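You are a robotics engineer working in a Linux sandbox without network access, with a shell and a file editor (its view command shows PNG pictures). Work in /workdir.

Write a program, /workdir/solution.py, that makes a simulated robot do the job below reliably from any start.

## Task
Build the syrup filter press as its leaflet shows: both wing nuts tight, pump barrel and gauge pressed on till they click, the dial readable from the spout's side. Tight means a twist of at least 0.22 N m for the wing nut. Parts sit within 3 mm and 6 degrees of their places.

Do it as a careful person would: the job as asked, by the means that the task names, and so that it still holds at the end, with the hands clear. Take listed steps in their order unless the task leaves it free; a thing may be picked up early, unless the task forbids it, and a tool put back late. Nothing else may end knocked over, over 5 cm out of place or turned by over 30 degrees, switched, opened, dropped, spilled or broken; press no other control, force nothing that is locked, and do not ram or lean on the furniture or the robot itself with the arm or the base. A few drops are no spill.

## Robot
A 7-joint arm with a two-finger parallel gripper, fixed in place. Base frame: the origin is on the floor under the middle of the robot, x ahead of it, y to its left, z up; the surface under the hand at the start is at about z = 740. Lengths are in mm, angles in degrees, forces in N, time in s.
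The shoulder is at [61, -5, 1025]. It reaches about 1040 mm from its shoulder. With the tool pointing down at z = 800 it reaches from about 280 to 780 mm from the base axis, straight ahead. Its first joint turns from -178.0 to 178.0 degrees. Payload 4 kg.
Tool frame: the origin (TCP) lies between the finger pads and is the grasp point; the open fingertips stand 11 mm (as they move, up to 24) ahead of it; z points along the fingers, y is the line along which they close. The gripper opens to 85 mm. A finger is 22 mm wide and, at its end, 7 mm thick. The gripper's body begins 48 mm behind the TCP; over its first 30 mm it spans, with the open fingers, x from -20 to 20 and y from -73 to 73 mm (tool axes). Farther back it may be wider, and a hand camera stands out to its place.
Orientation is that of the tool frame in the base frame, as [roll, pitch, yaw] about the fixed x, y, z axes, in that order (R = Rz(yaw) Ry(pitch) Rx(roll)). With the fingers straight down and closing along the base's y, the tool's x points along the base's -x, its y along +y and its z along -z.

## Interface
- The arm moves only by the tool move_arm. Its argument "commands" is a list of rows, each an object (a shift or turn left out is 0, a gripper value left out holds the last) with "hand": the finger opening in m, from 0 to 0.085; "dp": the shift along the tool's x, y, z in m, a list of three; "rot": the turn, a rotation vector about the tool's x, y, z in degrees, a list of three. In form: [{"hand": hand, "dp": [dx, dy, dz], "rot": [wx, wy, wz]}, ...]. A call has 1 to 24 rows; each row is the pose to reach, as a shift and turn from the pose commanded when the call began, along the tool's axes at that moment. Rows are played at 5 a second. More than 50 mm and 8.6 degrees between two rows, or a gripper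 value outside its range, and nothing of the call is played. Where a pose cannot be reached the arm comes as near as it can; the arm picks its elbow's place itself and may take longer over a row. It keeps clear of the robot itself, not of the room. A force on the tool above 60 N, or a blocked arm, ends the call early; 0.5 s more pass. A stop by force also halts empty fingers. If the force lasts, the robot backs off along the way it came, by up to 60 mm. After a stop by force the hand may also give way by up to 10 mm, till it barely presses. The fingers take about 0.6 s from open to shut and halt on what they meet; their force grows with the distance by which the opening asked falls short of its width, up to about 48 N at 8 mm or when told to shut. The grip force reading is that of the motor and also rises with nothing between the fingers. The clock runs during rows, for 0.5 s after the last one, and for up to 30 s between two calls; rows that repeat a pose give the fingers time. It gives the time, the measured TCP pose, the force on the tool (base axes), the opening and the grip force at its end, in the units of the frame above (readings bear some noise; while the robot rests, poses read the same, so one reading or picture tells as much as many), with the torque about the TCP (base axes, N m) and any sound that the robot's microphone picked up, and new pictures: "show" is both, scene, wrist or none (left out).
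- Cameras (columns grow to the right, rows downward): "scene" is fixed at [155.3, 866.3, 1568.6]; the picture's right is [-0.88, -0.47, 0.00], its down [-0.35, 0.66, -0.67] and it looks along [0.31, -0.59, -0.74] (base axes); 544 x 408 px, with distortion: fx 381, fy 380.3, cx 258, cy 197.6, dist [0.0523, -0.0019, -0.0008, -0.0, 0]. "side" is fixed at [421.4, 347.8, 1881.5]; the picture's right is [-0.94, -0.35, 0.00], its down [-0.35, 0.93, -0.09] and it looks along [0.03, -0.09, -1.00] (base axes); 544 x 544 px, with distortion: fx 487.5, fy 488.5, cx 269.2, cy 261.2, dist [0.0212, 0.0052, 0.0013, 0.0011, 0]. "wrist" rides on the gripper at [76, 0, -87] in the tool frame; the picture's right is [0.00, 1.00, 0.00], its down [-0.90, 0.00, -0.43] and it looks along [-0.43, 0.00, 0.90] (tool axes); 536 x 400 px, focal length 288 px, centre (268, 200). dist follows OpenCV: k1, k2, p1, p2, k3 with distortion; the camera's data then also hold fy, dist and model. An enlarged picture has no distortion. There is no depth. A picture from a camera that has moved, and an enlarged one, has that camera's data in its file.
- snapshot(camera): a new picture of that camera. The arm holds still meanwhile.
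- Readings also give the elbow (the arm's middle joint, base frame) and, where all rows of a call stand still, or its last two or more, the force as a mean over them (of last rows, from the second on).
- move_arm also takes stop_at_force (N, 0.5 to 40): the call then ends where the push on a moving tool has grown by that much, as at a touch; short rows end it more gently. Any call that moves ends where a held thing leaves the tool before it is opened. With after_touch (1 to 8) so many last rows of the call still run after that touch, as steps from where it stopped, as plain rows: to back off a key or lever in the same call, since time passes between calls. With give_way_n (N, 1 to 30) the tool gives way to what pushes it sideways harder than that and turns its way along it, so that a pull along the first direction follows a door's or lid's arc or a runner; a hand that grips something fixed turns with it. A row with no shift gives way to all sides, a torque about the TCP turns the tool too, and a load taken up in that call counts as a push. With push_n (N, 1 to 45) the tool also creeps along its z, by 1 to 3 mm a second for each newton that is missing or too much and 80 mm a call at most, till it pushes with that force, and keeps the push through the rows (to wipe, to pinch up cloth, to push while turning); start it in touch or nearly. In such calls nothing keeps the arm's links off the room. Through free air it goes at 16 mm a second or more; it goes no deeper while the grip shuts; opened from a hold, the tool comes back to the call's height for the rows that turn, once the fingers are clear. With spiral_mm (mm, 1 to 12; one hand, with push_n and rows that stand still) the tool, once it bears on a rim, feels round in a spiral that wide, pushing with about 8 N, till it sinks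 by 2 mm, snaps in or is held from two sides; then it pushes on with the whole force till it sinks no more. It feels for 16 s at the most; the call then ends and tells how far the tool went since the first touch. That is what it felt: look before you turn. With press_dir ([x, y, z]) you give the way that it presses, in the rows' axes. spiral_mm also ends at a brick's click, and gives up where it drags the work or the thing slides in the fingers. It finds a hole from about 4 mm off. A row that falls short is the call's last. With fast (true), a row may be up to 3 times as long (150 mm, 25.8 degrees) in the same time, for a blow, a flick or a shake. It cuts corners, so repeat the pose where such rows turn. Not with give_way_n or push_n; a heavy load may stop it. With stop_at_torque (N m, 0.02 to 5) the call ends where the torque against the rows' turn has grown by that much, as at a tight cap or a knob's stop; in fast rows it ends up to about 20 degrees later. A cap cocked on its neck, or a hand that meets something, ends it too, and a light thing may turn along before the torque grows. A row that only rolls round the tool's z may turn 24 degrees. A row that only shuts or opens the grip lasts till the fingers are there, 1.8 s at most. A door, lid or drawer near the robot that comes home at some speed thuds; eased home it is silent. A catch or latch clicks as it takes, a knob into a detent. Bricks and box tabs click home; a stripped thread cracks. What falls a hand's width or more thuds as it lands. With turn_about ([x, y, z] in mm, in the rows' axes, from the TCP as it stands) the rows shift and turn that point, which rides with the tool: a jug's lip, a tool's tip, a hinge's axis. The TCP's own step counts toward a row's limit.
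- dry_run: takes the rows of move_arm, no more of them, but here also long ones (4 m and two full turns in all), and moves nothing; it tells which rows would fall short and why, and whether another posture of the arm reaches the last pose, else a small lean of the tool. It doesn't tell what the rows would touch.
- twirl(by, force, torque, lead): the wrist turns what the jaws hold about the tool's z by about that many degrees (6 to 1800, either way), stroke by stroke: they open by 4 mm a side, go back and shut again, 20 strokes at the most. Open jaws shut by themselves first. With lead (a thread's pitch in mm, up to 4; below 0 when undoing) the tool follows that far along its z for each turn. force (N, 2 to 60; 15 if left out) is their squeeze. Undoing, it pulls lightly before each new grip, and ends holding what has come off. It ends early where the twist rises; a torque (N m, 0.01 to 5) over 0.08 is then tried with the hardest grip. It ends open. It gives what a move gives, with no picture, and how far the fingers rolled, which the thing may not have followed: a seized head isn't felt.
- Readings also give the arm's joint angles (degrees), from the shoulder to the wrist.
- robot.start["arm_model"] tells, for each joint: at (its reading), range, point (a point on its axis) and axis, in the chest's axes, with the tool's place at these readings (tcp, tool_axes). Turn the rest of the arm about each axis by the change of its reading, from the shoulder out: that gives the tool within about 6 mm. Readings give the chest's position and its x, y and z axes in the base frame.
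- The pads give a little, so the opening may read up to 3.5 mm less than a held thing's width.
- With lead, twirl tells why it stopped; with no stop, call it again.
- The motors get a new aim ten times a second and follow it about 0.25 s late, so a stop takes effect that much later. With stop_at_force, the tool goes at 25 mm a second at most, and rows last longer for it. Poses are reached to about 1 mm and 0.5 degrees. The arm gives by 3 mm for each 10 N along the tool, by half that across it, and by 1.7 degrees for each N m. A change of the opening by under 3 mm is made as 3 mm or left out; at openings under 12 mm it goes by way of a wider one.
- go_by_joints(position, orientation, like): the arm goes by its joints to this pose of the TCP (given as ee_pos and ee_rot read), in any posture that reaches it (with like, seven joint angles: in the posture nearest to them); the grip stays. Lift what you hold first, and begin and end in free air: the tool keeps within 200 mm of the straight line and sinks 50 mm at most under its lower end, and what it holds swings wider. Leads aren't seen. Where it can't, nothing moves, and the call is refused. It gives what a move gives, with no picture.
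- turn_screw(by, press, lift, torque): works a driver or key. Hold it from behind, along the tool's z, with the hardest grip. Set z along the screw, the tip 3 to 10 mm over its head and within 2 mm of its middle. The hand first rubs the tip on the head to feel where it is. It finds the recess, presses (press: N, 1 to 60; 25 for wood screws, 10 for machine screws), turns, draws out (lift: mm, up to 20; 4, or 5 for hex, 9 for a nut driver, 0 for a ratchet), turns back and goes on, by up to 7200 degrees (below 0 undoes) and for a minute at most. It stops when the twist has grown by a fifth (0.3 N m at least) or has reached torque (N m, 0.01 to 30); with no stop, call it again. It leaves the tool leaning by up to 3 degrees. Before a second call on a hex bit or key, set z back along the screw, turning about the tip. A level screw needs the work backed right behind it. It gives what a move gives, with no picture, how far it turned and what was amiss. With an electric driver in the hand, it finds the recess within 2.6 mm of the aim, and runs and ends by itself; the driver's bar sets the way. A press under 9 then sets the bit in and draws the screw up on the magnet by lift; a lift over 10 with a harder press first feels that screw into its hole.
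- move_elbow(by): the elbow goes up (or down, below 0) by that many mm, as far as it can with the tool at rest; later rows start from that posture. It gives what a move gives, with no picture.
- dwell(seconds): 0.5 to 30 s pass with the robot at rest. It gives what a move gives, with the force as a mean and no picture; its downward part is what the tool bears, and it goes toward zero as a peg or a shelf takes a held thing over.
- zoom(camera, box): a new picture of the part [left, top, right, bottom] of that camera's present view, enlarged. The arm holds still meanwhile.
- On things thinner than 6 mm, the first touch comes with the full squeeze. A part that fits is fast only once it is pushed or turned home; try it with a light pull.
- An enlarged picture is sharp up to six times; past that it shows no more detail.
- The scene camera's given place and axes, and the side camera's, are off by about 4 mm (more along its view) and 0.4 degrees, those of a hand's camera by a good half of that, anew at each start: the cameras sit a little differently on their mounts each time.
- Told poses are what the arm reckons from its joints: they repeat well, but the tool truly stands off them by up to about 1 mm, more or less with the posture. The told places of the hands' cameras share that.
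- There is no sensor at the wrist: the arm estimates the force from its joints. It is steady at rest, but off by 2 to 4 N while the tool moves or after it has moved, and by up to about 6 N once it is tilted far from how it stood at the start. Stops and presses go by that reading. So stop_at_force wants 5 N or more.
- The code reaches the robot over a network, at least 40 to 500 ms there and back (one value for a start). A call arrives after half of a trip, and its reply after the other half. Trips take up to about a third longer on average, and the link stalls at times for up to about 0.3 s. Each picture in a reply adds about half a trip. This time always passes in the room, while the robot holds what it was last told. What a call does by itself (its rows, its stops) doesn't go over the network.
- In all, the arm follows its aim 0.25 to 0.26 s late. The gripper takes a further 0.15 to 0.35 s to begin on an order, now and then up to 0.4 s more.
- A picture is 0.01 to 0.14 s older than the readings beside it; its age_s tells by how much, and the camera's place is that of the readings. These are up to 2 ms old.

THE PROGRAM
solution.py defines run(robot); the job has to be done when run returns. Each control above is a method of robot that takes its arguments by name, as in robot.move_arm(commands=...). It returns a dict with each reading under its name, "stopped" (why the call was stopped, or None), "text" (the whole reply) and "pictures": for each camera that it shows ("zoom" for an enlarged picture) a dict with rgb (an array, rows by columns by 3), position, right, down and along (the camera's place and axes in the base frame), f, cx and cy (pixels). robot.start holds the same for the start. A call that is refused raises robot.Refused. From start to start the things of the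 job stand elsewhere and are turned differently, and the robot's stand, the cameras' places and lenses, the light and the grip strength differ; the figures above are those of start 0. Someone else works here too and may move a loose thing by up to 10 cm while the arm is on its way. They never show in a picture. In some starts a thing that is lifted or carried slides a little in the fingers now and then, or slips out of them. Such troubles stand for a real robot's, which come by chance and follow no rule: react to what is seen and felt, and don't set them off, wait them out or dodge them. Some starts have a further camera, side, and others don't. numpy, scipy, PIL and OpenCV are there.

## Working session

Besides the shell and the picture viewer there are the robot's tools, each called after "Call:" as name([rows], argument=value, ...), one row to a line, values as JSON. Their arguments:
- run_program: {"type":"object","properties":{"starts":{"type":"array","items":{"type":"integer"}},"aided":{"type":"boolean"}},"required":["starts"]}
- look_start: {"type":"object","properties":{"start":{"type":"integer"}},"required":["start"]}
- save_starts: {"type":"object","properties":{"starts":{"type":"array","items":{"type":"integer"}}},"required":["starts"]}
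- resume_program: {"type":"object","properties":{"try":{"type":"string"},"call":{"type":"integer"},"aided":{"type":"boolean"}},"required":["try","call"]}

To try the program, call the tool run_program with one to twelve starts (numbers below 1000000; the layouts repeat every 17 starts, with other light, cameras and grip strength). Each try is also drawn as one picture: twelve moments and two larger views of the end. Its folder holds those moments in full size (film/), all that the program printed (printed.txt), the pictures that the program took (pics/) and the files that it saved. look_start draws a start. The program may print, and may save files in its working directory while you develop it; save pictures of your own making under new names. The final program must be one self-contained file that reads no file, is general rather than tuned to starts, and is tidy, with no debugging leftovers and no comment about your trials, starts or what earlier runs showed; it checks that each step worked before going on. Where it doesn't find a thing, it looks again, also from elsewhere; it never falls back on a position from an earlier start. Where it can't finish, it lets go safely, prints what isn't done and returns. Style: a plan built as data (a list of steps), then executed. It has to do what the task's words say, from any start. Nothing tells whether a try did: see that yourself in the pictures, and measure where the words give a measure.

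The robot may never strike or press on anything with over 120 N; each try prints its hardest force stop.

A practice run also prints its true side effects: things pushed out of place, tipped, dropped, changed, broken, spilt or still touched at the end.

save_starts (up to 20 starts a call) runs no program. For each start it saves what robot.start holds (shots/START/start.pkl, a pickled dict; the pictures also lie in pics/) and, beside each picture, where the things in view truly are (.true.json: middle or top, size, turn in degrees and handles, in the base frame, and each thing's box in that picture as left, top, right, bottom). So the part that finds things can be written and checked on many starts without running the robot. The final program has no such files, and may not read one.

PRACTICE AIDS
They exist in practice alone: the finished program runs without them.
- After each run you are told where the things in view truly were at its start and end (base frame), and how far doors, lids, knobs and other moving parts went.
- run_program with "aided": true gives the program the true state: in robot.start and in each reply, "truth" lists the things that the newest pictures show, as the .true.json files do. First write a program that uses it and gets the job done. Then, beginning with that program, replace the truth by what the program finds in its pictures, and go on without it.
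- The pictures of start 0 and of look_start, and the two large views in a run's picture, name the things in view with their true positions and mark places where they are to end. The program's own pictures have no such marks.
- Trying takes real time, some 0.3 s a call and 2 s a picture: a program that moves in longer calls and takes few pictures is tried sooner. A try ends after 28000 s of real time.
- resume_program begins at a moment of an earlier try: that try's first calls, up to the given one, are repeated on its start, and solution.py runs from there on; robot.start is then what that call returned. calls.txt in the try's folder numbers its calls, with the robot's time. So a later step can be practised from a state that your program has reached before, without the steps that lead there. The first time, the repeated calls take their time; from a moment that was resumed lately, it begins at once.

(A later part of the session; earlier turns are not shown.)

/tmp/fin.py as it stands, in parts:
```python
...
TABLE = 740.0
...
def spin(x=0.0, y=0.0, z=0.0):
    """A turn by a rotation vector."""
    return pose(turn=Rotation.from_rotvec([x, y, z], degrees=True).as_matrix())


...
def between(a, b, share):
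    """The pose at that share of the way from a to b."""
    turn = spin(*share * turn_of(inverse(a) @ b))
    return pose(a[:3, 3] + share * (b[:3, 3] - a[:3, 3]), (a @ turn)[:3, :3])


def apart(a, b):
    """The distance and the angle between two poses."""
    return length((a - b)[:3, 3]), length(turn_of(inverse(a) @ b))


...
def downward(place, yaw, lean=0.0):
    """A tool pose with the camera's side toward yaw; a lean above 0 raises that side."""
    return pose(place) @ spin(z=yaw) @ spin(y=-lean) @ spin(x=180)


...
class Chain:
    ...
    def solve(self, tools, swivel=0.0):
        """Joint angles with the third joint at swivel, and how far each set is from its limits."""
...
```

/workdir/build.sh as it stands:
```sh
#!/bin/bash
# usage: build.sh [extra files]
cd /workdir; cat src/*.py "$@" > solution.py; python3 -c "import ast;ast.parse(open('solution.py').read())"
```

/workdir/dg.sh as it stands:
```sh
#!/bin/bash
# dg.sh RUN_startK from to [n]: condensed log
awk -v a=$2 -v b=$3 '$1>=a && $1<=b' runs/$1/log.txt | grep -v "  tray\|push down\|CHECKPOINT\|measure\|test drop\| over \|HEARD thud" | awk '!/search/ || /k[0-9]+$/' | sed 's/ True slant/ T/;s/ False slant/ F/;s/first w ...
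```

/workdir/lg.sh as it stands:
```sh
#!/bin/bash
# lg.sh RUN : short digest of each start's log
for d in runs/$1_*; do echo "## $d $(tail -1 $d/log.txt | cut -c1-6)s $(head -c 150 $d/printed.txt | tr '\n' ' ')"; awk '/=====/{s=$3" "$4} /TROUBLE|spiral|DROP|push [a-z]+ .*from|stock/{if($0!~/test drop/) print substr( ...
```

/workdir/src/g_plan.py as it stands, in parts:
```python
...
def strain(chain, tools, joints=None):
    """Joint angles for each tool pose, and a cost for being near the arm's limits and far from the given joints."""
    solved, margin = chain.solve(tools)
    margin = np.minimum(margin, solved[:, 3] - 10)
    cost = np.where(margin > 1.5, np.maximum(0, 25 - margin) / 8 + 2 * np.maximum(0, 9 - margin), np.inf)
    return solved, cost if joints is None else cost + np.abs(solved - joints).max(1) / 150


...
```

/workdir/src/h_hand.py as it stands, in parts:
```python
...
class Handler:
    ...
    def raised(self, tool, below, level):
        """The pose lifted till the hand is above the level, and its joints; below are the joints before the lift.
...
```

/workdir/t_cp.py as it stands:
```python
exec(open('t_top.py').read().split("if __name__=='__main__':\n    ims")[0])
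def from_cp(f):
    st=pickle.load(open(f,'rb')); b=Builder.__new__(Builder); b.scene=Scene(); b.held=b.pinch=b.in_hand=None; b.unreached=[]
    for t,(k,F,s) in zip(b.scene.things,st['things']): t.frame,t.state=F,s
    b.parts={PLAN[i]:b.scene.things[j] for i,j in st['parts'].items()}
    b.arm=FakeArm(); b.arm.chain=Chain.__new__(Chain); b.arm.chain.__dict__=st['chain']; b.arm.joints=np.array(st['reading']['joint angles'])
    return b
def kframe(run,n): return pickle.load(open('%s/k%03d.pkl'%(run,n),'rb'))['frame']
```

Call:
resume_program(try="025_start85", call=487)

```text
start 85: the program ran to its end; ended at 1411 s after 181 calls; force stops 0; side effects: none; picture: runs/026_start85/film.png
truly, at the start (base frame, mm): filter press stand middle [541.0, 213.0, 809.0], turned -4.0 degrees; filter pad middle [428.0, 647.0, 760.0], turned 0.0 degrees; open frame middle [361.0, 69.0, 764.0], turned -8.0 degrees; filter pad middle [428.0, 559.0, 760.0], turned 0.0 degrees; waffle plate middle [393.0, -110.0, 764.0], turned 7.0 degrees; filter pad middle [428.0, 471.0, 760.0], turned 0.0 degrees; open frame middle [566.0, -205.0, 757.0], turned -31.0 degrees; filter pad middle [428.0, 383.0, 760.0], turned 0.0 degrees; head plate middle [383.0, -23.0, 771.0], turned 7.0 degrees; pump plunger middle [616.0, -47.0, 792.0], turned 84.0 degrees; wing nut middle [576.0, 612.0, 755.0], turned -111.0 degrees; wing nut middle [558.0, 405.0, 757.0], turned -90.0 degrees; pump barrel middle [517.0, -88.0, 762.0], turned -88.0 degrees; pressure gauge middle [504.0, 63.0, 760.0], turned -83.0 degrees; press plate tray middle [430.0, -61.0, 750.0], turned -83.0 degrees; filter press leaflet middle [770.0, 207.0, 873.0], turned -94.0 degrees
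truly, at the end (base frame, mm): filter press stand middle [541.0, 213.0, 809.0], turned -4.0 degrees; filter pad middle [541.0, 212.0, 843.0], turned -4.0 degrees; open frame middle [541.0, 213.0, 835.0], turned -4.0 degrees; filter pad middle [541.0, 214.0, 826.0], turned -4.0 degrees; waffle plate middle [541.0, 214.0, 818.0], turned -4.0 degrees; filter pad middle [542.0, 213.0, 809.0], turned -4.0 degrees; open frame middle [541.0, 213.0, 801.0], turned -3.0 degrees; filter pad middle [542.0, 213.0, 792.0], turned -4.0 degrees; head plate middle [541.0, 213.0, 859.0], turned -4.0 degrees; pump plunger middle [616.0, -47.0, 792.0], turned 84.0 degrees; wing nut middle [475.0, 217.0, 873.0], turned 102.0 degrees; wing nut middle [607.0, 209.0, 873.0], turned -119.0 degrees; pump barrel middle [517.0, -88.0, 763.0], turned -88.0 degrees; pressure gauge middle [504.0, 63.0, 760.0], turned -83.0 degrees; filter press leaflet middle [770.0, 207.0, 873.0], turned -94.0 degrees; press plate tray middle [430.0, -61.0, 750.0], turned -83.0 degrees
```

```bash
cd /workdir && ./dg.sh 026_start85 0 99999 50
```

```text
  939 ===== nut
  944 straddle None [0.4 -0.3 0.3] -22.10
  958 twirl the twist at the wrist rose to the torque asked for 1.00 -25.60 55.50
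  972 search nut 0.63 [588.5 610.2 755.1] 90.76 k3 k4
  982 grip nut 11 F 20.00 [17.9 25.3 4.9]
  990 at grip None [-0.0 -0.4 2.0] [-0.4 1.4 -0.7] room 1.33
  991 gripped 11.20 31.90 [-0.2 1.3 -0.5]
  993 held nut 0.84 [-2.0 0.6 0.4] [-1.2 26.1 1.6] k7
  998 held nut 0.84 [-0.1 -0.2 0.2] [-0.3 -5.0 -0.4] k8
 1002 down TOUCH [0.8 -0.0 -2.4] [0.8 -0.2 0.4] slant 24.91
 1010 search nut 0.60 [441.2 462.3 754.3] 90.26 k9 k10
 1021 grip nut 38 T 10.00 [-5.2 14.8 19.7]
 1028 at grip None [0.1 -0.3 0.3] [0.3 0.3 0.7] room 0.21
 1030 gripped 38.00 41.50 [0.4 -0.6 2.5]
 1032 held nut 0.48 [-2.4 0.2 1.6] [3.5 1.2 -1.9] k13
 1042 held nut 0.64 [0.7 0.0 -0.6] [1.0 0.7 -0.0] k14
 1046 TROUBLE the nut slipped out of the fingers
 1067 search nut 0.62 [439.8 450.1 744.8] 0.24 k15 k16
 1078 grip nut 38 T 0.20 [0.0 -0.1 28.8]
 1085 at grip None [-0.2 0.4 -0.2] [-0.4 -1.0 0.0] room 6.01
 1086 gripped 38.00 42.30 [-0.8 -0.8 0.4]
 1088 held nut 0.77 [-1.7 0.3 2.6] [0.5 -0.1 -0.2] k19
 1095 held nut 0.79 [0.3 -0.0 -0.4] [-0.1 0.2 -0.2] k21
 1101 slide TOUCH [-0.9 0.2 14.1] [-2.6 -1.0 -0.1]
 1104 spiral it sank and bears again, or is h [-1.5 -0.6 6.2] [-0.1 0.0 0.2]
 1106 slide TOUCH [0.0 0.0 6.2] [0.0 0.0 0.3]
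 1113 search nut 0.66 [475.5 217.1 868.2] 0.71 k22 k23
 1121 straddle None [0.7 0.1 -0.0] 16.50
 1189 twirl None 940.00 -175.90 55.50
 1216 straddle None [0.7 0.2 0.4] 150.80
 1284 twirl None 1030.00 -134.80 55.50
 1304 straddle None [-0.3 -0.3 -0.3] 21.70
 1326 twirl the grip shut on nothing 192.00 -90.60 16.80
 1347 straddle None [0.2 -0.5 0.1] 61.40
 1365 key 61 [0.0 -0.9 -0.8 0.0 1.7 -0.1 0.0 1.6 4.2 0.1 2.2 5.0 6.5]
 1382 straddle None [-0.5 -0.2 0.3] 97.20
 1400 key 61 [0.0 0.1 -0.3 -0.9 -0.7 -0.7 -0.3 0.9 0.1 0.4 0.2 4.4 6.8]
```

```bash
cd /workdir && export OMP_NUM_THREADS=1 && cat > /tmp/t18.py <<'E'
import os,sys; os.chdir('/workdir'); sys.path.insert(0,'/workdir')
exec(open('t_cp.py').read())
b=from_cp('runs/025_start85/cp_9.pkl'); b.arm.width=b.arm.opening=38; ch=b.arm.chain
rng=np.random.default_rng(1); n=bad=none=rolled=0
while n<400:
    r,be=rng.uniform(420,720),rng.uniform(-50,80)
    goal=spin(z=be)@downward((r,0,800),rng.uniform(0,360),rng.choice([0,20,-20,55,60]))
    j,c=strain(ch,goal[None])
    if not np.isfinite(c[0]) or abs(j[0,6])<140: continue
    n+=1
    top,jt=b.raised(goal,j[0],TABLE+190)
    if top is None: none+=1; continue
    rolled+=apart(top,goal)[1]>1
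    J,m=ch.solve(np.array([between(top,goal,s) for s in np.linspace(0,1,25)]))
    if np.abs(np.diff(J,axis=0)).max()>60 or m.min()<0: bad+=1; print(J[[0,12,-1]].round(),m.min())
print(n,bad,none,rolled)
E
python3 /tmp/t18.py | tail -20; ./build.sh x_dev.py
```

```text
[[ -30.    8.    0.  120.    1.   31.   -2.]
 [ -30.   18.    0.  128.    2.   15.   -3.]
 [ -30.   30.    0.  132.  166.    2. -167.]] 0.7607412634494324
[[ 64.  24.   0. 143. 121.  52. 173.]
 [ 64.  41.   0. 145. 131.  64. 165.]
 [ 64.  58.   0. 143. 135.  74. 163.]] -0.12169689974052744
400 2 0 54
```

Call:
run_program(starts=[92,93,94,95,96,97,98,99,100,101,102,103])

```text
start 92: the program ran to its end; ended at 1760 s after 834 calls; force stops 0; side effects: none; picture: runs/027_start92/film.png
truly, at the start (base frame, mm): filter press stand middle [279.0, 462.0, 809.0], turned -35.0 degrees; filter pad middle [-49.0, 725.0, 760.0], turned 45.0 degrees; open frame middle [339.0, 276.0, 764.0], turned 51.0 degrees; filter pad middle [13.0, 663.0, 760.0], turned 45.0 degrees; waffle plate middle [475.0, 164.0, 764.0], turned 51.0 degrees; filter pad middle [76.0, 600.0, 760.0], turned 45.0 degrees; open frame middle [606.0, 145.0, 760.0], turned -141.0 degrees; filter pad middle [138.0, 538.0, 760.0], turned 45.0 degrees; head plate middle [407.0, 220.0, 771.0], turned 51.0 degrees; pump plunger middle [545.0, 291.0, 798.0], turned -141.0 degrees; wing nut middle [171.0, 761.0, 750.0], turned -140.0 degrees; wing nut middle [148.0, 678.0, 755.0], turned 118.0 degrees; pump barrel middle [568.0, 405.0, 756.0], turned -171.0 degrees; pressure gauge middle [434.0, 366.0, 760.0], turned -39.0 degrees; press plate tray middle [467.0, 225.0, 750.0], turned -39.0 degrees; filter press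 leaflet middle [429.0, 670.0, 873.0], turned -44.0 degrees
truly, at the end (base frame, mm): filter press stand middle [279.0, 462.0, 809.0], turned -35.0 degrees; filter pad middle [278.0, 462.0, 843.0], turned -35.0 degrees; open frame middle [278.0, 462.0, 835.0], turned 145.0 degrees; filter pad middle [279.0, 462.0, 792.0], turned -35.0 degrees; waffle plate middle [280.0, 463.0, 818.0], turned 145.0 degrees; filter pad middle [279.0, 463.0, 826.0], turned -35.0 degrees; open frame middle [279.0, 463.0, 801.0], turned -35.0 degrees; filter pad middle [279.0, 463.0, 809.0], turned -35.0 degrees; head plate middle [279.0, 462.0, 859.0], turned -35.0 degrees; pump plunger middle [544.0, 291.0, 798.0], turned -141.0 degrees; wing nut middle [225.0, 500.0, 873.0], turned -1.0 degrees; wing nut middle [333.0, 424.0, 873.0], turned 15.0 degrees; pump barrel middle [845.0, 391.0, 757.0], turned 18.0 degrees; pressure gauge middle [298.0, 449.0, 876.0], turned -36.0 degrees
Stopped, as the arm cannot get there. Not done: pump barrel, plunger.

start 93: the program ran to its end; ended at 1587 s after 737 calls; force stops 0; side effects: none; picture: runs/027_start93/film.png
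truly, at the start (base frame, mm): filter press stand middle [261.0, 471.0, 809.0], turned -130.0 degrees; filter pad middle [-49.0, 725.0, 760.0], turned 45.0 degrees; open frame middle [346.0, 315.0, 764.0], turned 45.0 degrees; filter pad middle [13.0, 663.0, 760.0], turned 45.0 degrees; waffle plate middle [470.0, 191.0, 764.0], turned 45.0 degrees; filter pad middle [76.0, 600.0, 760.0], turned 45.0 degrees; open frame middle [572.0, 154.0, 764.0], turned -132.0 degrees; filter pad middle [138.0, 538.0, 760.0], turned 45.0 degrees; head plate middle [373.0, 208.0, 771.0], turned -127.0 degrees; pump plunger middle [461.0, 301.0, 798.0], turned -64.0 degrees; wing nut middle [161.0, 733.0, 755.0], turned 29.0 degrees; wing nut middle [214.0, 646.0, 757.0], turned -45.0 degrees; pump barrel middle [610.0, 363.0, 756.0], turned 38.0 degrees; pressure gauge middle [450.0, 395.0, 760.0], turned -45.0 degrees; filter pad tray middle [74.0, 661.0, 749.0], turned -45.0 degrees
truly, at the end (base frame, mm): filter press stand middle [261.0, 471.0, 809.0], turned -130.0 degrees; filter pad middle [262.0, 471.0, 843.0], turned 51.0 degrees; open frame middle [261.0, 470.0, 835.0], turned 50.0 degrees; filter pad middle [262.0, 471.0, 792.0], turned 50.0 degrees; waffle plate middle [262.0, 471.0, 818.0], turned 50.0 degrees; filter pad middle [263.0, 470.0, 809.0], turned 50.0 degrees; open frame middle [261.0, 471.0, 801.0], turned -130.0 degrees; filter pad middle [261.0, 470.0, 826.0], turned 50.0 degrees; head plate middle [261.0, 471.0, 859.0], turned -130.0 degrees; pump plunger middle [275.0, 487.0, 931.0], turned -28.0 degrees; wing nut middle [304.0, 521.0, 873.0], turned 90.0 degrees; wing nut middle [220.0, 420.0, 873.0], turned -29.0 degrees; pump barrel middle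 [275.0, 487.0, 902.0], turned 96.0 degrees; pressure gauge middle [247.0, 453.0, 876.0], turned -131.0 degrees; filter press leaflet middle [487.0, 640.0, 873.0], turned -52.0 degrees; filter pad tray middle [74.0, 661.0, 749.0], turned -45.0 degrees
The filter press is built.

start 94: the program ran to its end; ended at 1840 s after 893 calls; force stops 0; side effects: none; picture: runs/027_start94/film.png
truly, at the start (base frame, mm): filter press stand middle [395.0, 430.0, 809.0], turned 18.0 degrees; filter pad middle [22.0, 654.0, 760.0], turned 45.0 degrees; open frame middle [419.0, 240.0, 764.0], turned 47.0 degrees; filter pad middle [84.0, 592.0, 760.0], turned 45.0 degrees; waffle plate middle [547.0, 119.0, 764.0], turned 47.0 degrees; filter pad middle [146.0, 530.0, 760.0], turned 45.0 degrees; open frame middle [589.0, -16.0, 758.0], turned 63.0 degrees; filter pad middle [209.0, 467.0, 760.0], turned 45.0 degrees; head plate middle [483.0, 180.0, 771.0], turned 47.0 degrees; pump plunger middle [619.0, 219.0, 798.0], turned -162.0 degrees; wing nut middle [161.0, 694.0, 755.0], turned 160.0 degrees; wing nut middle [312.0, 553.0, 755.0], turned 16.0 degrees; pump barrel middle [655.0, 340.0, 756.0], turned 89.0 degrees; pressure gauge middle [697.0, 155.0, 760.0], turned 175.0 degrees; filter press leaflet middle [546.0, 599.0, 873.0], turned -47.0 degrees; filter pad tray middle [145.0, 590.0, 749.0], turned -45.0 degrees
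truly, at the end (base frame, mm): filter press stand middle [395.0, 430.0, 809.0], turned 18.0 degrees; filter pad middle [394.0, 430.0, 826.0], turned 18.0 degrees; open frame middle [394.0, 430.0, 835.0], turned 19.0 degrees; filter pad middle [395.0, 431.0, 843.0], turned 18.0 degrees; waffle plate middle [396.0, 431.0, 818.0], turned -162.0 degrees; filter pad middle [396.0, 430.0, 809.0], turned 19.0 degrees; open frame middle [395.0, 431.0, 801.0], turned -161.0 degrees; filter pad middle [396.0, 431.0, 792.0], turned 18.0 degrees; head plate middle [395.0, 430.0, 859.0], turned 18.0 degrees; pump plunger middle [376.0, 424.0, 931.0], turned -158.0 degrees; wing nut middle [457.0, 451.0, 873.0], turned -13.0 degrees; wing nut middle [332.0, 409.0, 873.0], turned 48.0 degrees; pump barrel middle [375.0, 424.0, 902.0], turned 80.0 degrees; pressure gauge middle [417.0, 437.0, 876.0], turned 18.0 degrees; filter press leaflet middle [546.0, 599.0, 873.0], turned -47.0 degrees; filter pad tray middle [145.0, 591.0, 749.0], turned -45.0 degrees
The filter press is built.

start 95: the program ran to its end; ended at 1729 s after 881 calls; force stops 0; side effects: none; picture: runs/027_start95/film.png
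truly, at the start (base frame, mm): filter press stand middle [509.0, 186.0, 809.0], turned -89.0 degrees; filter pad middle [428.0, 597.0, 760.0], turned 0.0 degrees; open frame middle [424.0, 25.0, 764.0], turned 0.0 degrees; filter pad middle [428.0, 509.0, 760.0], turned 0.0 degrees; waffle plate middle [423.0, -151.0, 764.0], turned 0.0 degrees; filter pad middle [428.0, 421.0, 760.0], turned 0.0 degrees; open frame middle [350.0, -250.0, 761.0], turned 155.0 degrees; filter pad middle [428.0, 333.0, 760.0], turned 0.0 degrees; head plate middle [423.0, -63.0, 771.0], turned 0.0 degrees; pump plunger middle [575.0, -144.0, 798.0], turned 13.0 degrees; wing nut middle [645.0, 466.0, 749.0], turned 142.0 degrees; wing nut middle [558.0, 355.0, 757.0], turned -90.0 degrees; pump barrel middle [644.0, -121.0, 756.0], turned -143.0 degrees; pressure gauge middle [554.0, 8.0, 760.0], turned -90.0 degrees; filter pad tray middle [470.0, 465.0, 749.0], turned -90.0 degrees
truly, at the end (base frame, mm): filter press stand middle [509.0, 186.0, 809.0], turned -89.0 degrees; filter pad middle [510.0, 186.0, 843.0], turned -89.0 degrees; open frame middle [510.0, 186.0, 835.0], turned 91.0 degrees; filter pad middle [508.0, 186.0, 809.0], turned -89.0 degrees; waffle plate middle [510.0, 188.0, 818.0], turned 91.0 degrees; filter pad middle [510.0, 187.0, 826.0], turned -89.0 degrees; open frame middle [510.0, 187.0, 801.0], turned -89.0 degrees; filter pad middle [510.0, 186.0, 792.0], turned -89.0 degrees; head plate middle [509.0, 187.0, 859.0], turned -89.0 degrees; pump plunger middle [509.0, 207.0, 931.0], turned 46.0 degrees; wing nut middle [508.0, 252.0, 873.0], turned 16.0 degrees; wing nut middle [510.0, 120.0, 873.0], turned -149.0 degrees; pump barrel middle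 [509.0, 208.0, 902.0], turned 44.0 degrees; pressure gauge middle [510.0, 164.0, 876.0], turned -89.0 degrees; filter press leaflet middle [720.0, 202.0, 873.0], turned -90.0 degrees; filter pad tray middle [470.0, 465.0, 749.0], turned -90.0 degrees
The filter press is built.

start 96: the program ran to its end; ended at 1726 s after 810 calls; force stops 0; side effects: none; picture: runs/027_start96/film.png
truly, at the start (base frame, mm): filter press stand middle [406.0, 236.0, 809.0], turned -90.0 degrees; filter pad middle [378.0, 647.0, 760.0], turned 0.0 degrees; open frame middle [322.0, 50.0, 764.0], turned 10.0 degrees; filter pad middle [378.0, 559.0, 760.0], turned 0.0 degrees; waffle plate middle [337.0, -156.0, 764.0], turned 142.0 degrees; filter pad middle [378.0, 471.0, 760.0], turned 0.0 degrees; open frame middle [529.0, -219.0, 756.0], turned -74.0 degrees; filter pad middle [378.0, 383.0, 760.0], turned 0.0 degrees; head plate middle [337.0, -36.0, 771.0], turned 10.0 degrees; pump plunger middle [596.0, -40.0, 792.0], turned 20.0 degrees; wing nut middle [523.0, 514.0, 755.0], turned 104.0 degrees; wing nut middle [503.0, 438.0, 755.0], turned -86.0 degrees; pump barrel middle [456.0, 4.0, 762.0], turned 54.0 degrees; pressure gauge middle [462.0, 70.0, 760.0], turned 35.0 degrees; press plate tray middle [386.0, -73.0, 750.0], turned -80.0 degrees
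truly, at the end (base frame, mm): filter press stand middle [406.0, 236.0, 809.0], turned -90.0 degrees; filter pad middle [407.0, 237.0, 843.0], turned -90.0 degrees; open frame middle [407.0, 235.0, 835.0], turned 90.0 degrees; filter pad middle [407.0, 236.0, 809.0], turned -90.0 degrees; waffle plate middle [407.0, 237.0, 818.0], turned -89.0 degrees; filter pad middle [406.0, 237.0, 826.0], turned -90.0 degrees; open frame middle [406.0, 235.0, 801.0], turned -90.0 degrees; filter pad middle [406.0, 237.0, 792.0], turned -90.0 degrees; head plate middle [407.0, 236.0, 859.0], turned -89.0 degrees; pump plunger middle [407.0, 257.0, 931.0], turned 100.0 degrees; wing nut middle [406.0, 170.0, 873.0], turned -51.0 degrees; wing nut middle [406.0, 302.0, 873.0], turned -123.0 degrees; pump barrel middle [406.0, 257.0, 902.0], turned 55.0 degrees; pressure gauge middle [407.0, 213.0, 876.0], turned -89.0 degrees; filter press leaflet middle [679.0, 263.0, 873.0], turned -87.0 degrees; filter pad tray middle [420.0, 515.0, 749.0], turned -90.0 degrees
The filter press is built.

start 97: the program ran to its end; ended at 1933 s after 800 calls; force stops 0; side effects: none; picture: runs/027_start97/film.png
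truly, at the start (base frame, mm): filter press stand middle [516.0, 220.0, 809.0], turned 162.0 degrees; filter pad middle [428.0, 647.0, 760.0], turned 0.0 degrees; open frame middle [391.0, 65.0, 764.0], turned -2.0 degrees; filter pad middle [428.0, 559.0, 760.0], turned 0.0 degrees; waffle plate middle [385.0, -110.0, 764.0], turned -2.0 degrees; filter pad middle [428.0, 471.0, 760.0], turned 0.0 degrees; open frame middle [383.0, -198.0, 764.0], turned -2.0 degrees; filter pad middle [428.0, 383.0, 760.0], turned 0.0 degrees; head plate middle [388.0, -23.0, 771.0], turned -2.0 degrees; pump plunger middle [629.0, -56.0, 792.0], turned 83.0 degrees; wing nut middle [647.0, 510.0, 749.0], turned -57.0 degrees; wing nut middle [564.0, 372.0, 755.0], turned -67.0 degrees; pump barrel middle [638.0, -110.0, 756.0], turned -22.0 degrees; pressure gauge middle [520.0, 44.0, 760.0], turned -92.0 degrees; filter pad tray middle [470.0, 515.0, 749.0], turned -90.0 degrees
truly, at the end (base frame, mm): filter press stand middle [516.0, 220.0, 809.0], turned 162.0 degrees; filter pad middle [516.0, 220.0, 843.0], turned -18.0 degrees; open frame middle [516.0, 220.0, 801.0], turned -18.0 degrees; filter pad middle [516.0, 220.0, 826.0], turned -18.0 degrees; waffle plate middle [517.0, 221.0, 818.0], turned -18.0 degrees; filter pad middle [516.0, 220.0, 792.0], turned -18.0 degrees; open frame middle [516.0, 220.0, 835.0], turned -18.0 degrees; filter pad middle [516.0, 219.0, 809.0], turned -18.0 degrees; head plate middle [516.0, 220.0, 859.0], turned 163.0 degrees; pump plunger middle [536.0, 214.0, 931.0], turned 98.0 degrees; wing nut middle [453.0, 240.0, 873.0], turned -39.0 degrees; wing nut middle [579.0, 200.0, 873.0], turned -25.0 degrees; pump barrel middle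 [536.0, 214.0, 902.0], turned 18.0 degrees; pressure gauge middle [494.0, 227.0, 876.0], turned 162.0 degrees; filter press leaflet middle [745.0, 218.0, 873.0], turned -88.0 degrees; press plate tray middle [429.0, -68.0, 750.0], turned -92.0 degrees
The filter press is built.

start 98: the program ran to its end; ended at 1557 s after 729 calls; force stops 0; side effects: none; picture: runs/027_start98/film.png
truly, at the start (base frame, mm): filter press stand middle [532.0, 168.0, 809.0], turned -16.0 degrees; filter pad middle [478.0, 597.0, 760.0], turned 0.0 degrees; open frame middle [420.0, 23.0, 764.0], turned 3.0 degrees; filter pad middle [478.0, 509.0, 760.0], turned 0.0 degrees; waffle plate middle [394.0, -148.0, 762.0], turned -175.0 degrees; filter pad middle [478.0, 421.0, 760.0], turned 0.0 degrees; open frame middle [439.0, -284.0, 760.0], turned -12.0 degrees; filter pad middle [478.0, 333.0, 760.0], turned 0.0 degrees; head plate middle [425.0, -65.0, 771.0], turned 3.0 degrees; pump plunger middle [696.0, -74.0, 792.0], turned -142.0 degrees; wing nut middle [697.0, 492.0, 749.0], turned -167.0 degrees; wing nut middle [608.0, 355.0, 757.0], turned -90.0 degrees; pump barrel middle [555.0, -129.0, 762.0], turned 126.0 degrees; pressure gauge middle [551.0, 13.0, 760.0], turned -87.0 degrees; press plate tray middle [469.0, -106.0, 750.0], turned -87.0 degrees
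truly, at the end (base frame, mm): filter press stand middle [532.0, 168.0, 809.0], turned -16.0 degrees; filter pad middle [532.0, 168.0, 843.0], turned -16.0 degrees; open frame middle [533.0, 169.0, 835.0], turned -16.0 degrees; filter pad middle [532.0, 169.0, 792.0], turned -16.0 degrees; waffle plate middle [532.0, 168.0, 818.0], turned 164.0 degrees; filter pad middle [532.0, 168.0, 809.0], turned -16.0 degrees; open frame middle [532.0, 169.0, 801.0], turned -16.0 degrees; filter pad middle [532.0, 168.0, 826.0], turned -16.0 degrees; head plate middle [532.0, 168.0, 859.0], turned -16.0 degrees; pump plunger middle [512.0, 174.0, 931.0], turned -135.0 degrees; wing nut middle [469.0, 186.0, 873.0], turned 60.0 degrees; wing nut middle [596.0, 150.0, 873.0], turned -121.0 degrees; pump barrel middle [512.0, 174.0, 902.0], turned -120.0 degrees; pressure gauge middle [554.0, 161.0, 876.0], turned -17.0 degrees; filter press leaflet middle [789.0, 192.0, 873.0], turned -94.0 degrees; press plate tray middle [469.0, -106.0, 750.0], turned -87.0 degrees
The filter press is built.

start 99: the program ran to its end; ended at 2759 s after 1321 calls; force stops 0; side effects: fp frame2 on the floor; picture: runs/027_start99/film.png
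truly, at the start (base frame, mm): filter press stand middle [510.0, 178.0, 809.0], turned 79.0 degrees; filter pad middle [478.0, 597.0, 760.0], turned 0.0 degrees; open frame middle [478.0, 27.0, 764.0], turned 0.0 degrees; filter pad middle [478.0, 509.0, 760.0], turned 0.0 degrees; waffle plate middle [479.0, -180.0, 764.0], turned -178.0 degrees; filter pad middle [478.0, 421.0, 760.0], turned 0.0 degrees; open frame middle [608.0, -245.0, 761.0], turned 93.0 degrees; filter pad middle [478.0, 333.0, 760.0], turned 0.0 degrees; head plate middle [478.0, -61.0, 771.0], turned 0.0 degrees; pump plunger middle [688.0, -60.0, 792.0], turned -41.0 degrees; wing nut middle [619.0, 489.0, 755.0], turned 139.0 degrees; wing nut middle [608.0, 355.0, 757.0], turned -90.0 degrees; pump barrel middle [618.0, -113.0, 762.0], turned -1.0 degrees; pressure gauge middle [594.0, -15.0, 760.0], turned 36.0 degrees; press plate tray middle [520.0, -105.0, 750.0], turned -90.0 degrees
truly, at the end (base frame, mm): filter press stand middle [510.0, 178.0, 809.0], turned 79.0 degrees; filter pad middle [478.0, 597.0, 760.0], turned 0.0 degrees; open frame middle [478.0, 27.0, 764.0], turned 0.0 degrees; filter pad middle [511.0, 178.0, 792.0], turned -101.0 degrees; waffle plate middle [479.0, -180.0, 764.0], turned -178.0 degrees; filter pad middle [478.0, 421.0, 760.0], turned 0.0 degrees; open frame middle [-270.0, 587.0, 6.0], turned 104.0 degrees; filter pad middle [478.0, 333.0, 760.0], turned 0.0 degrees; head plate middle [478.0, -61.0, 771.0], turned 0.0 degrees; pump plunger middle [688.0, -60.0, 792.0], turned -41.0 degrees; wing nut middle [621.0, 487.0, 755.0], turned 139.0 degrees; wing nut middle [608.0, 355.0, 757.0], turned -90.0 degrees; pump barrel middle [619.0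, -113.0, 763.0], turned -1.0 degrees; pressure gauge middle [594.0, -15.0, 760.0], turned 36.0 degrees
Stopped, as the frame was not found. Not done: first frame, second pad, waffle plate, third pad, second frame, fourth pad, head plate, first wing nut, second wing nut, gauge, pump barrel, plunger.

start 100: the program ran to its end; ended at 2272 s after 995 calls; force stops 0; side effects: none; picture: runs/027_start100/film.png
truly, at the start (base frame, mm): filter press stand middle [384.0, 422.0, 809.0], turned -40.0 degrees; filter pad middle [22.0, 654.0, 760.0], turned 45.0 degrees; open frame middle [425.0, 251.0, 764.0], turned 45.0 degrees; filter pad middle [84.0, 592.0, 760.0], turned 45.0 degrees; waffle plate middle [549.0, 127.0, 764.0], turned 45.0 degrees; filter pad middle [146.0, 530.0, 760.0], turned 45.0 degrees; open frame middle [586.0, 0.0, 760.0], turned -157.0 degrees; filter pad middle [209.0, 467.0, 760.0], turned 45.0 degrees; head plate middle [487.0, 189.0, 771.0], turned 45.0 degrees; pump plunger middle [635.0, 258.0, 798.0], turned -34.0 degrees; wing nut middle [266.0, 719.0, 749.0], turned 145.0 degrees; wing nut middle [285.0, 575.0, 757.0], turned -45.0 degrees; pump barrel middle [561.0, 278.0, 762.0], turned 4.0 degrees; pressure gauge middle [514.0, 359.0, 760.0], turned 131.0 degrees; filter pad tray middle [145.0, 590.0, 749.0], turned -45.0 degrees; filter press leaflet middle [568.0, 577.0, 873.0], turned -49.0 degrees
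truly, at the end (base frame, mm): filter press stand middle [388.0, 413.0, 809.0], turned -47.0 degrees; filter pad middle [389.0, 415.0, 792.0], turned -47.0 degrees; open frame middle [388.0, 414.0, 835.0], turned 133.0 degrees; filter pad middle [388.0, 413.0, 843.0], turned -46.0 degrees; waffle plate middle [389.0, 413.0, 818.0], turned 133.0 degrees; filter pad middle [390.0, 414.0, 809.0], turned -47.0 degrees; open frame middle [389.0, 414.0, 801.0], turned -47.0 degrees; filter pad middle [389.0, 413.0, 826.0], turned -46.0 degrees; head plate middle [390.0, 413.0, 859.0], turned -46.0 degrees; pump plunger middle [375.0, 429.0, 931.0], turned -17.0 degrees; wing nut middle [343.0, 462.0, 873.0], turned 75.0 degrees; wing nut middle [434.0, 366.0, 873.0], turned -96.0 degrees; pump barrel middle [375.0, 428.0, 902.0], turned 118.0 degrees; pressure gauge middle [405.0, 396.0, 876.0], turned -46.0 degrees; filter press leaflet middle [579.0, 597.0, 873.0], turned -54.0 degrees; press plate tray middle [548.0, 187.0, 750.0], turned -45.0 degrees
The filter press is built.

start 101: the program ran to its end; ended at 1817 s after 780 calls; force stops 0; side effects: none; picture: runs/027_start101/film.png
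truly, at the start (base frame, mm): filter press stand middle [457.0, 74.0, 809.0], turned 178.0 degrees; filter pad middle [428.0, 497.0, 760.0], turned 0.0 degrees; open frame middle [404.0, -79.0, 764.0], turned 1.0 degrees; filter pad middle [428.0, 409.0, 760.0], turned 0.0 degrees; waffle plate middle [408.0, -255.0, 764.0], turned 1.0 degrees; filter pad middle [428.0, 321.0, 760.0], turned 0.0 degrees; open frame middle [336.0, -389.0, 757.0], turned 43.0 degrees; filter pad middle [428.0, 233.0, 760.0], turned 0.0 degrees; head plate middle [406.0, -167.0, 771.0], turned 1.0 degrees; pump plunger middle [531.0, -253.0, 798.0], turned -115.0 degrees; wing nut middle [561.0, 447.0, 755.0], turned 125.0 degrees; wing nut middle [560.0, 313.0, 755.0], turned 73.0 degrees; pump barrel middle [647.0, -212.0, 756.0], turned -14.0 degrees; pressure gauge middle [533.0, -69.0, 760.0], turned -141.0 degrees; press plate tray middle [449.0, -210.0, 750.0], turned -89.0 degrees
truly, at the end (base frame, mm): filter press stand middle [457.0, 74.0, 809.0], turned 178.0 degrees; filter pad middle [457.0, 75.0, 843.0], turned -2.0 degrees; open frame middle [457.0, 75.0, 835.0], turned -2.0 degrees; filter pad middle [458.0, 73.0, 826.0], turned -2.0 degrees; waffle plate middle [458.0, 73.0, 818.0], turned -1.0 degrees; filter pad middle [459.0, 74.0, 792.0], turned -2.0 degrees; open frame middle [458.0, 74.0, 801.0], turned 179.0 degrees; filter pad middle [458.0, 73.0, 809.0], turned -1.0 degrees; head plate middle [458.0, 73.0, 859.0], turned 179.0 degrees; pump plunger middle [480.0, 73.0, 931.0], turned -51.0 degrees; wing nut middle [391.0, 76.0, 873.0], turned 170.0 degrees; wing nut middle [523.0, 72.0, 873.0], turned 99.0 degrees; pump barrel middle [479.0, 72.0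, 902.0], turned 26.0 degrees; pressure gauge middle [435.0, 74.0, 876.0], turned 178.0 degrees; filter press leaflet middle [755.0, 82.0, 873.0], turned -90.0 degrees; filter pad tray middle [470.0, 365.0, 749.0], turned -90.0 degrees
The filter press is built.

start 102: the program ran to its end; ended at 1837 s after 844 calls; force stops 0; side effects: none; picture: runs/027_start102/film.png
truly, at the start (base frame, mm): filter press stand middle [541.0, 213.0, 809.0], turned -4.0 degrees; filter pad middle [428.0, 647.0, 760.0], turned 0.0 degrees; open frame middle [361.0, 70.0, 764.0], turned -8.0 degrees; filter pad middle [428.0, 559.0, 760.0], turned 0.0 degrees; waffle plate middle [393.0, -110.0, 764.0], turned 7.0 degrees; filter pad middle [428.0, 471.0, 760.0], turned 0.0 degrees; open frame middle [566.0, -205.0, 757.0], turned -31.0 degrees; filter pad middle [428.0, 383.0, 760.0], turned 0.0 degrees; head plate middle [383.0, -22.0, 771.0], turned 7.0 degrees; pump plunger middle [616.0, -47.0, 792.0], turned 84.0 degrees; wing nut middle [576.0, 612.0, 755.0], turned -111.0 degrees; wing nut middle [558.0, 405.0, 757.0], turned -90.0 degrees; pump barrel middle [517.0, -88.0, 762.0], turned -88.0 degrees; pressure gauge middle [504.0, 63.0, 760.0], turned -83.0 degrees; press plate tray middle [430.0, -61.0, 750.0], turned -83.0 degrees
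truly, at the end (base frame, mm): filter press stand middle [541.0, 213.0, 809.0], turned -4.0 degrees; filter pad middle [541.0, 214.0, 826.0], turned -4.0 degrees; open frame middle [541.0, 213.0, 835.0], turned -4.0 degrees; filter pad middle [541.0, 213.0, 843.0], turned -4.0 degrees; waffle plate middle [542.0, 214.0, 818.0], turned -4.0 degrees; filter pad middle [541.0, 214.0, 792.0], turned -4.0 degrees; open frame middle [541.0, 214.0, 801.0], turned -4.0 degrees; filter pad middle [541.0, 214.0, 809.0], turned -4.0 degrees; head plate middle [542.0, 213.0, 859.0], turned -4.0 degrees; pump plunger middle [520.0, 215.0, 931.0], turned 127.0 degrees; wing nut middle [475.0, 218.0, 873.0], turned 25.0 degrees; wing nut middle [607.0, 209.0, 873.0], turned -112.0 degrees; pump barrel middle [521.0, 214.0, 902.0], turned -125.0 degrees; pressure gauge middle [565.0, 212.0, 876.0], turned -4.0 degrees; filter press leaflet middle [773.0, 207.0, 873.0], turned -95.0 degrees; filter pad tray middle [470.0, 515.0, 749.0], turned -90.0 degrees
The filter press is built.

start 103: the program ran to its end; ended at 1475 s after 786 calls; force stops 0; side effects: none; picture: runs/027_start103/film.png
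truly, at the start (base frame, mm): filter press stand middle [434.0, 187.0, 809.0], turned 158.0 degrees; filter pad middle [378.0, 597.0, 760.0], turned 0.0 degrees; open frame middle [378.0, 27.0, 764.0], turned 0.0 degrees; filter pad middle [378.0, 509.0, 760.0], turned 0.0 degrees; waffle plate middle [378.0, -149.0, 764.0], turned 0.0 degrees; filter pad middle [378.0, 421.0, 760.0], turned 0.0 degrees; open frame middle [432.0, -257.0, 761.0], turned -22.0 degrees; filter pad middle [378.0, 333.0, 760.0], turned 0.0 degrees; head plate middle [378.0, -61.0, 771.0], turned 0.0 degrees; pump plunger middle [566.0, -181.0, 792.0], turned -87.0 degrees; wing nut middle [526.0, 481.0, 755.0], turned -95.0 degrees; wing nut middle [510.0, 328.0, 755.0], turned 122.0 degrees; pump barrel middle [582.0, -92.0, 756.0], turned 13.0 degrees; pressure gauge middle [494.0, -21.0, 760.0], turned -170.0 degrees; filter press leaflet middle [709.0, 202.0, 873.0], turned -87.0 degrees; press plate tray middle [420.0, -105.0, 750.0], turned -90.0 degrees
truly, at the end (base frame, mm): filter press stand middle [434.0, 187.0, 809.0], turned 158.0 degrees; filter pad middle [434.0, 186.0, 843.0], turned -22.0 degrees; open frame middle [434.0, 186.0, 835.0], turned -22.0 degrees; filter pad middle [434.0, 186.0, 826.0], turned -22.0 degrees; waffle plate middle [434.0, 187.0, 818.0], turned -22.0 degrees; filter pad middle [433.0, 187.0, 792.0], turned -22.0 degrees; open frame middle [434.0, 185.0, 801.0], turned -22.0 degrees; filter pad middle [434.0, 186.0, 809.0], turned -22.0 degrees; head plate middle [433.0, 187.0, 859.0], turned 158.0 degrees; pump plunger middle [453.0, 179.0, 931.0], turned -80.0 degrees; wing nut middle [495.0, 162.0, 873.0], turned 113.0 degrees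; wing nut middle [372.0, 211.0, 873.0], turned 127.0 degrees; pump barrel middle [453.0, 179.0, 902.0], turned 65.0 degrees; pressure gauge middle [412.0, 195.0, 876.0], turned 159.0 degrees; filter press leaflet middle [709.0, 202.0, 873.0], turned -87.0 degrees; filter pad tray middle [420.0, 465.0, 749.0], turned -90.0 degrees
The filter press is built.
```

```bash
cd /workdir && ./lg.sh 027 8 | cut -c1-130
```

```text
## runs/027_start100  2270 s The filter press is built. 
   35 stock s1 [] @
  971 TROUBLE the nut is not where it was @second wing
 1744 spiral  [0.0 -3.3 4.0] [-3.1 -2.6 5.2] @pump barrel
 1818 spiral  [3.0 -1.7 10.4] [0.3 3.1 5.8] @pump barrel
 1825 spiral it sank and bears again, or is h [1.2 -4.2 4.8] [1.2 1.3 -1.6] @pump barrel
 1899 spiral  [5.5 -3.7 5.7] [3.4 1.7 3.9] @pump barrel
 1975 spiral  [1.6 -6.0 5.6] [1.5 1.3 6.2] @pump barrel
 2048 spiral it sank and bears again, or is h [2.4 -2.2 3.3] [1.2 -0.8 -0.8] @pump barrel
## runs/027_start101  1815 s The filter press is built. 
   38 stock s1 [] @
  313 spiral it sank and bears again, or is h [-0.8 0.8 5.0] [-0.5 0.0 0.1] @waffle plate
  444 spiral  [-1.7 0.7 -1.7] [3.4 0.4 5.0] @second frame
  519 spiral  [-2.1 1.2 -0.5] [-1.5 -10.1 8.7] @fourth pad
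  611 spiral it sank and bears again, or is h [-1.1 -0.9 2.8] [0.7 2.5 -2.5] @head plate
 1132 spiral it sank and bears again, or is h [-1.3 -0.8 5.8] [-0.1 2.0 -0.4] @second wing
 1385 TROUBLE the fingers did not get round the wing nut @second wing
## runs/027_start102  1835 s The filter press is built. 
   35 stock s1 [] @
  217 TROUBLE the arm was stopped: stopped in row 4: the held thing left the tool; the commanded pose is now t @second pad
  239 push pad [1.0 -0.1 0.0] 60 from [448.5 291.6 765.0] slant 0.00 @second pad
  277 push pad [0.1 1.0 0.0] 15 from [603.2 259.9 780.2] slant 30.00 @second pad
  404 TROUBLE the arm was stopped: stopped in row 5: the held thing left the tool; the commanded pose is now t @waffle plate
 1448 TROUBLE the arm was stopped: stopped in row 5: the held thing left the tool; the commanded pose is now t @gauge 
 1608 TROUBLE the arm was stopped on its way: the held thing left the tool; the commanded pose is now the meas @pump barrel
## runs/027_start103  1474 s The filter press is built. 
   28 stock s1 [] @
  371 TROUBLE the arm was stopped: stopped in row 8: the held thing left the tool; the commanded pose is now t @fourth pad
  562 TROUBLE the nut slipped out of the fingers @first wing
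## runs/027_start92  1758 s Stopped, as the arm cannot get there. Not done: pump barrel, plunger. 
   26 stock s1 [] @
  502 TROUBLE the arm was stopped: stopped in row 3: the held thing left the tool; the commanded pose is now t @head plate
  970 push nut [-0.7 0.7 0.0] 30 from [183.1 739.6 779.3] slant 30.00 @second wing
 1568 TROUBLE the arm was stopped: stopped in row 3: the held thing left the tool; the commanded pose is now t @pump barrel
 1694 stock s164 [] @pump barrel
 1694 TROUBLE the arm cannot get there @pump barrel
 1713 TROUBLE the arm cannot get there @pump barrel
 1717 TROUBLE the arm cannot get there @pump barrel
## runs/027_start93  1585 s The filter press is built. 
   31 stock s1 [] @
 1480 spiral  [-0.4 0.7 2.9] [-0.6 -3.0 6.4] @pump barrel
## runs/027_start94  1838 s The filter press is built. 
   28 stock s1 [] @
  136 TROUBLE the frame is not where it was @first frame
  419 TROUBLE the arm was stopped: stopped in row 5: the held thing left the tool; the commanded pose is now t @second frame
 1604 TROUBLE the arm was stopped: stopped in row 5: the held thing left the tool; the commanded pose is now t @pump barrel
 1743 spiral  [-0.3 -0.1 2.7] [-0.9 2.4 7.5] @pump barrel
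## runs/027_start95  1727 s The filter press is built. 
   27 stock s1 [] @
 1524 TROUBLE the barrel is not where it was @pump barrel
 1558 TROUBLE the barrel is not where it was @pump barrel
 1591 TROUBLE the barrel is not where it was @pump barrel
## runs/027_start96  1725 s The filter press is built. 
   33 stock s1 [] @
  448 spiral it sank and bears again, or is h [-0.9 -1.9 -0.1] [-0.1 1.4 0.5] @second frame
## runs/027_start97  1932 s The filter press is built. 
   38 stock s1 [] @
 1783 spiral  [1.1 0.7 2.7] [-5.5 -2.0 10.8] @plunger 
 1802 spiral  [0.5 0.3 2.7] [-4.4 -4.4 9.0] @plunger 
 1821 spiral  [-2.0 0.2 2.8] [3.6 1.3 8.4] @plunger 
 1840 spiral  [-1.6 -0.0 2.5] [1.6 -2.2 8.9] @plunger 
 1840 TROUBLE the plunger does not slide down @plunger 
## runs/027_start98  1555 s The filter press is built. 
   33 stock s1 [] @
  933 spiral it sank and bears again, or is h [-1.4 0.2 5.3] [-0.1 0.2 1.6] @second wing
## runs/027_start99  2758 s Stopped, as the frame was not found. Not done: first frame, second pad, waffle plate, third pad, secon
   31 stock s1 ['stand', 'leaflet', 'barrel', 'nut', 'nut', 'pad tray', 'plate tray'] @
   89 stock s2 ['leaflet', 'nut', 'nut', 'pad tray', 'plate tray'] @
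  143 stock s3 ['nut', 'pad tray', 'plate tray'] @
  286 TROUBLE the stand is not where it was @first frame
  380 stock s25 ['stand', 'pad tray', 'plate tray'] @first frame
  478 TROUBLE the arm was stopped: stopped in row 6: the held thing left the tool; the commanded pose is now t @first frame
  484 TROUBLE there is no free way for the arm @first frame
  488 TROUBLE there is no free way for the arm @first frame
```

```bash
cd /workdir && awk '/===== first frame/{f=1} f' runs/027_start99/log.txt | head -40 | cut -c1-150; echo; awk '/===== pump/{f=1} f' runs/027_start92/log.txt | head -60 | cut -c1-150
```

```text
  241 ===== first frame
  249 search pad tray 0.00 [519.0 289.7 740.0] 0.00
  249 search plate tray 0.01 [516.4 72.6 740.0] 0.00
  249 search pad tray 0.00 [519.0 289.7 740.0] 0.00
  249 search plate tray 0.01 [516.4 72.6 740.0] 0.00
  253 search frame 0.65 [608.1 -243.5 754.2] 5.82 k13 k14
  253 search barrel 0.25 [618.6 -73.8 762.3] 89.83
  253 search waffle 0.54 [479.0 -179.5 756.1] 1.10
  253 sits first frame [97.6 -421.5 -40.8] 14.78 5.82
  253 grip frame 58.00 True slant 0.13 [0.8 0.0 13.4]
  266 measure frame 0.76 [0.3 0.1 -0.6] [0.3 -0.3 0.0] k15
  266 grip frame 58.00 True slant 0.45 [0.8 0.0 13.4]
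  268 measure frame 0.87 [-0.1 -0.3 0.7] [-0.2 -0.1 0.0] k16
  273 at grip None [0.2 -0.2 0.0] [1.7 0.1 -0.1] room 7.79
  274 gripped 58.00 34.20 [0.9 -0.7 1.3]
  276 held frame 0.87 [-0.2 -1.6 0.3] [-0.2 0.4 -0.2] k17
  286 measure stand 0.11 [-0.3 0.5 -0.0] [0.0 -0.0 -0.1] k18
  286 TROUBLE the stand is not where it was
  291 CHECKPOINT t1 call 145 cpu 262
  299 search stand 0.18 [511.2 179.6 740.0] 0.02
  299 search pad tray 0.03 [521.5 458.1 739.8] 0.03
  299 search plate tray 0.00 [524.2 -115.7 740.0] 0.00
  299 search stand 0.18 [511.2 179.6 740.0] 0.02
  299 search pad tray 0.03 [521.5 458.1 739.8] 0.03
  299 search plate tray 0.00 [524.2 -115.7 740.0] 0.00
  309 search stand 0.11 [511.0 179.2 739.4] 0.08 k19 k20
  321 search stand 0.19 [510.0 178.4 739.7] 0.07
  321 search pad tray 0.06 [521.2 459.6 739.9] 0.01
  321 search plate tray 0.00 [520.4 -105.0 740.0] 0.00
  321 search stand 0.19 [510.0 178.4 739.7] 0.07
  321 search pad tray 0.06 [521.2 459.5 739.9] 0.01
  321 search plate tray 0.00 [520.4 -105.0 740.0] 0.00
  330 search stand 0.16 [509.5 178.3 739.4] 0.07 k21 k22
  341 search stand 0.19 [511.0 179.7 740.0] 0.02
  341 search pad tray 0.03 [520.1 459.2 739.8] 0.02
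  341 search plate tray 0.00 [524.6 -115.4 740.0] 0.00
  341 search stand 0.19 [511.0 179.7 740.0] 0.02
  341 search pad tray 0.03 [520.1 459.2 739.8] 0.02
  341 search plate tray 0.00 [437.0 -109.5 740.0] 0.00
  351 search stand 0.11 [510.9 179.5 739.7] 0.07 k23 k24

 1525 ===== pump barrel
 1534 search barrel 0.26 [574.7 365.2 756.3] 89.98 k153 k154
 1534   tray 0.38 [-3.1 1.0 -0.2]
 1534 sits pump barrel [312.6 -108.9 -106.2] 89.98 89.98
 1534 grip barrel 33 True slant 0.00 [-0.1 11.3 60.0]
 1552 measure barrel 0.35 [0.0 0.2 -0.8] [0.3 0.1 0.0] k155
 1552 grip barrel 33 True slant 0.00 [-0.1 11.3 60.1]
 1555 measure barrel 0.42 [0.1 0.1 -0.6] [0.4 0.1 0.0] k156
 1560 at grip None [0.2 -0.3 0.0] [0.9 -0.3 -1.8] room 5.21
 1562 gripped 32.80 35.40 [0.4 0.1 -1.4]
 1564 held barrel 0.52 [0.1 0.3 0.3] [0.4 -0.0 0.6] k157
 1568    STOP move_arm stopped in row 3: the held thing left the tool; the commanded pose is now the measured one
 1568 TROUBLE the arm was stopped: stopped in row 3: the held thing left the tool; the commanded pose is now the measured one
 1573 CHECKPOINT t2 call 752 cpu 288
 1575 search barrel 0.11 [363.3 391.8 760.8] 45.89
 1575 search barrel 0.11 [363.3 391.8 760.8] 45.89
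 1584 search barrel 0.14 [788.0 395.9 796.1] 113.87
 1584 search barrel 0.14 [788.0 395.9 796.1] 113.87
 1584 search barrel 0.01 [572.3 366.1 910.4] 94.14 k158 k159
 1608 search barrel 0.02 [679.6 581.2 826.2] 179.57
 1608 search barrel 0.02 [679.6 581.2 826.2] 179.57
 1615 search barrel 0.01 [688.6 599.4 794.7] 108.84
 1615 search barrel 0.01 [688.6 599.4 794.7] 108.84
 1615 search barrel 0.00 [574.7 364.9 895.0] 88.06 k160 k161
 1636 search barrel 0.20 [758.8 360.3 761.5] 46.59
 1636 search barrel 0.20 [758.8 360.3 761.5] 46.59
 1645 search barrel 0.15 [788.6 413.7 799.2] 118.10
 1645 search barrel 0.15 [788.6 413.7 799.2] 118.10
 1645 search barrel 0.01 [570.6 364.8 908.7] 90.47 k162 k163
 1694 search barrel 0.48 [833.9 429.2 754.0] 90.11
 1694 stock s164 []
 1694 TROUBLE the arm cannot get there
 1713 CHECKPOINT t3 call 803 cpu 374
 1713 TROUBLE the arm cannot get there
 1717 CHECKPOINT t4 call 805 cpu 374
 1717 TROUBLE the arm cannot get there
 1722 CHECKPOINT t5 call 807 cpu 374
 1722 TROUBLE the arm cannot get there
 1726 CHECKPOINT t6 call 809 cpu 374
 1726 TROUBLE the arm cannot get there
 1730 CHECKPOINT t7 call 811 cpu 375
 1730 TROUBLE the arm cannot get there
 1733 CHECKPOINT t8 call 813 cpu 375
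 1733 TROUBLE the arm cannot get there
 1736 CHECKPOINT t9 call 815 cpu 375
 1736 TROUBLE the arm cannot get there
 1740 CHECKPOINT t10 call 817 cpu 375
 1740 TROUBLE the arm cannot get there
 1743 CHECKPOINT t11 call 819 cpu 375
 1743 TROUBLE the arm cannot get there
 1746 CHECKPOINT t12 call 821 cpu 375
 1746 TROUBLE the arm cannot get there
 1749 CHECKPOINT t13 call 823 cpu 375
 1749 TROUBLE the arm cannot get there
 1752 CHECKPOINT t14 call 825 cpu 376
 1752 TROUBLE the arm cannot get there
 1755 CHECKPOINT t15 call 827 cpu 376
 1755 TROUBLE the arm cannot get there
 1758 CHECKPOINT t16 call 829 cpu 376
```

```bash
cd /workdir && cat kv.py; python3 kv.py 027_start99 S1
```

```text
from dev import *
load('a_base','b_shapes','c_kin','d_pic','e_find','g_plan')
# kv.py run n n n ... [p] [cN] [sN] ; a survey: kv.py run S12
a=sys.argv[1:]; run=sorted(glob.glob('runs/*'+a[0]))[-1]
cols=[int(x[1:]) for x in a if x[0]=='c' and x[1:].isdigit()]; s=[int(x[1:]) for x in a[1:] if x[0]=='s' and x[1:].isdigit()]
if a[1][0]=='S':
    d=pickle.load(open('%s/s%03d.pkl'%(run,int(a[1][1:])),'rb')); pics=[unpack(p) for p in d['pics']]
    draw_all(pics[0::2]+pics[1::2],[Thing(*t) for t in d['things'] if t[2] in('loose','built')])
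else: show(['%s/k%03d.pkl'%(run,int(x)) for x in a[1:] if x.isdigit()],cols=cols[0] if cols else 3,size=(s[0],s[0]*400//536) if s else None,pads='p' in a,raw='r' in a)
```

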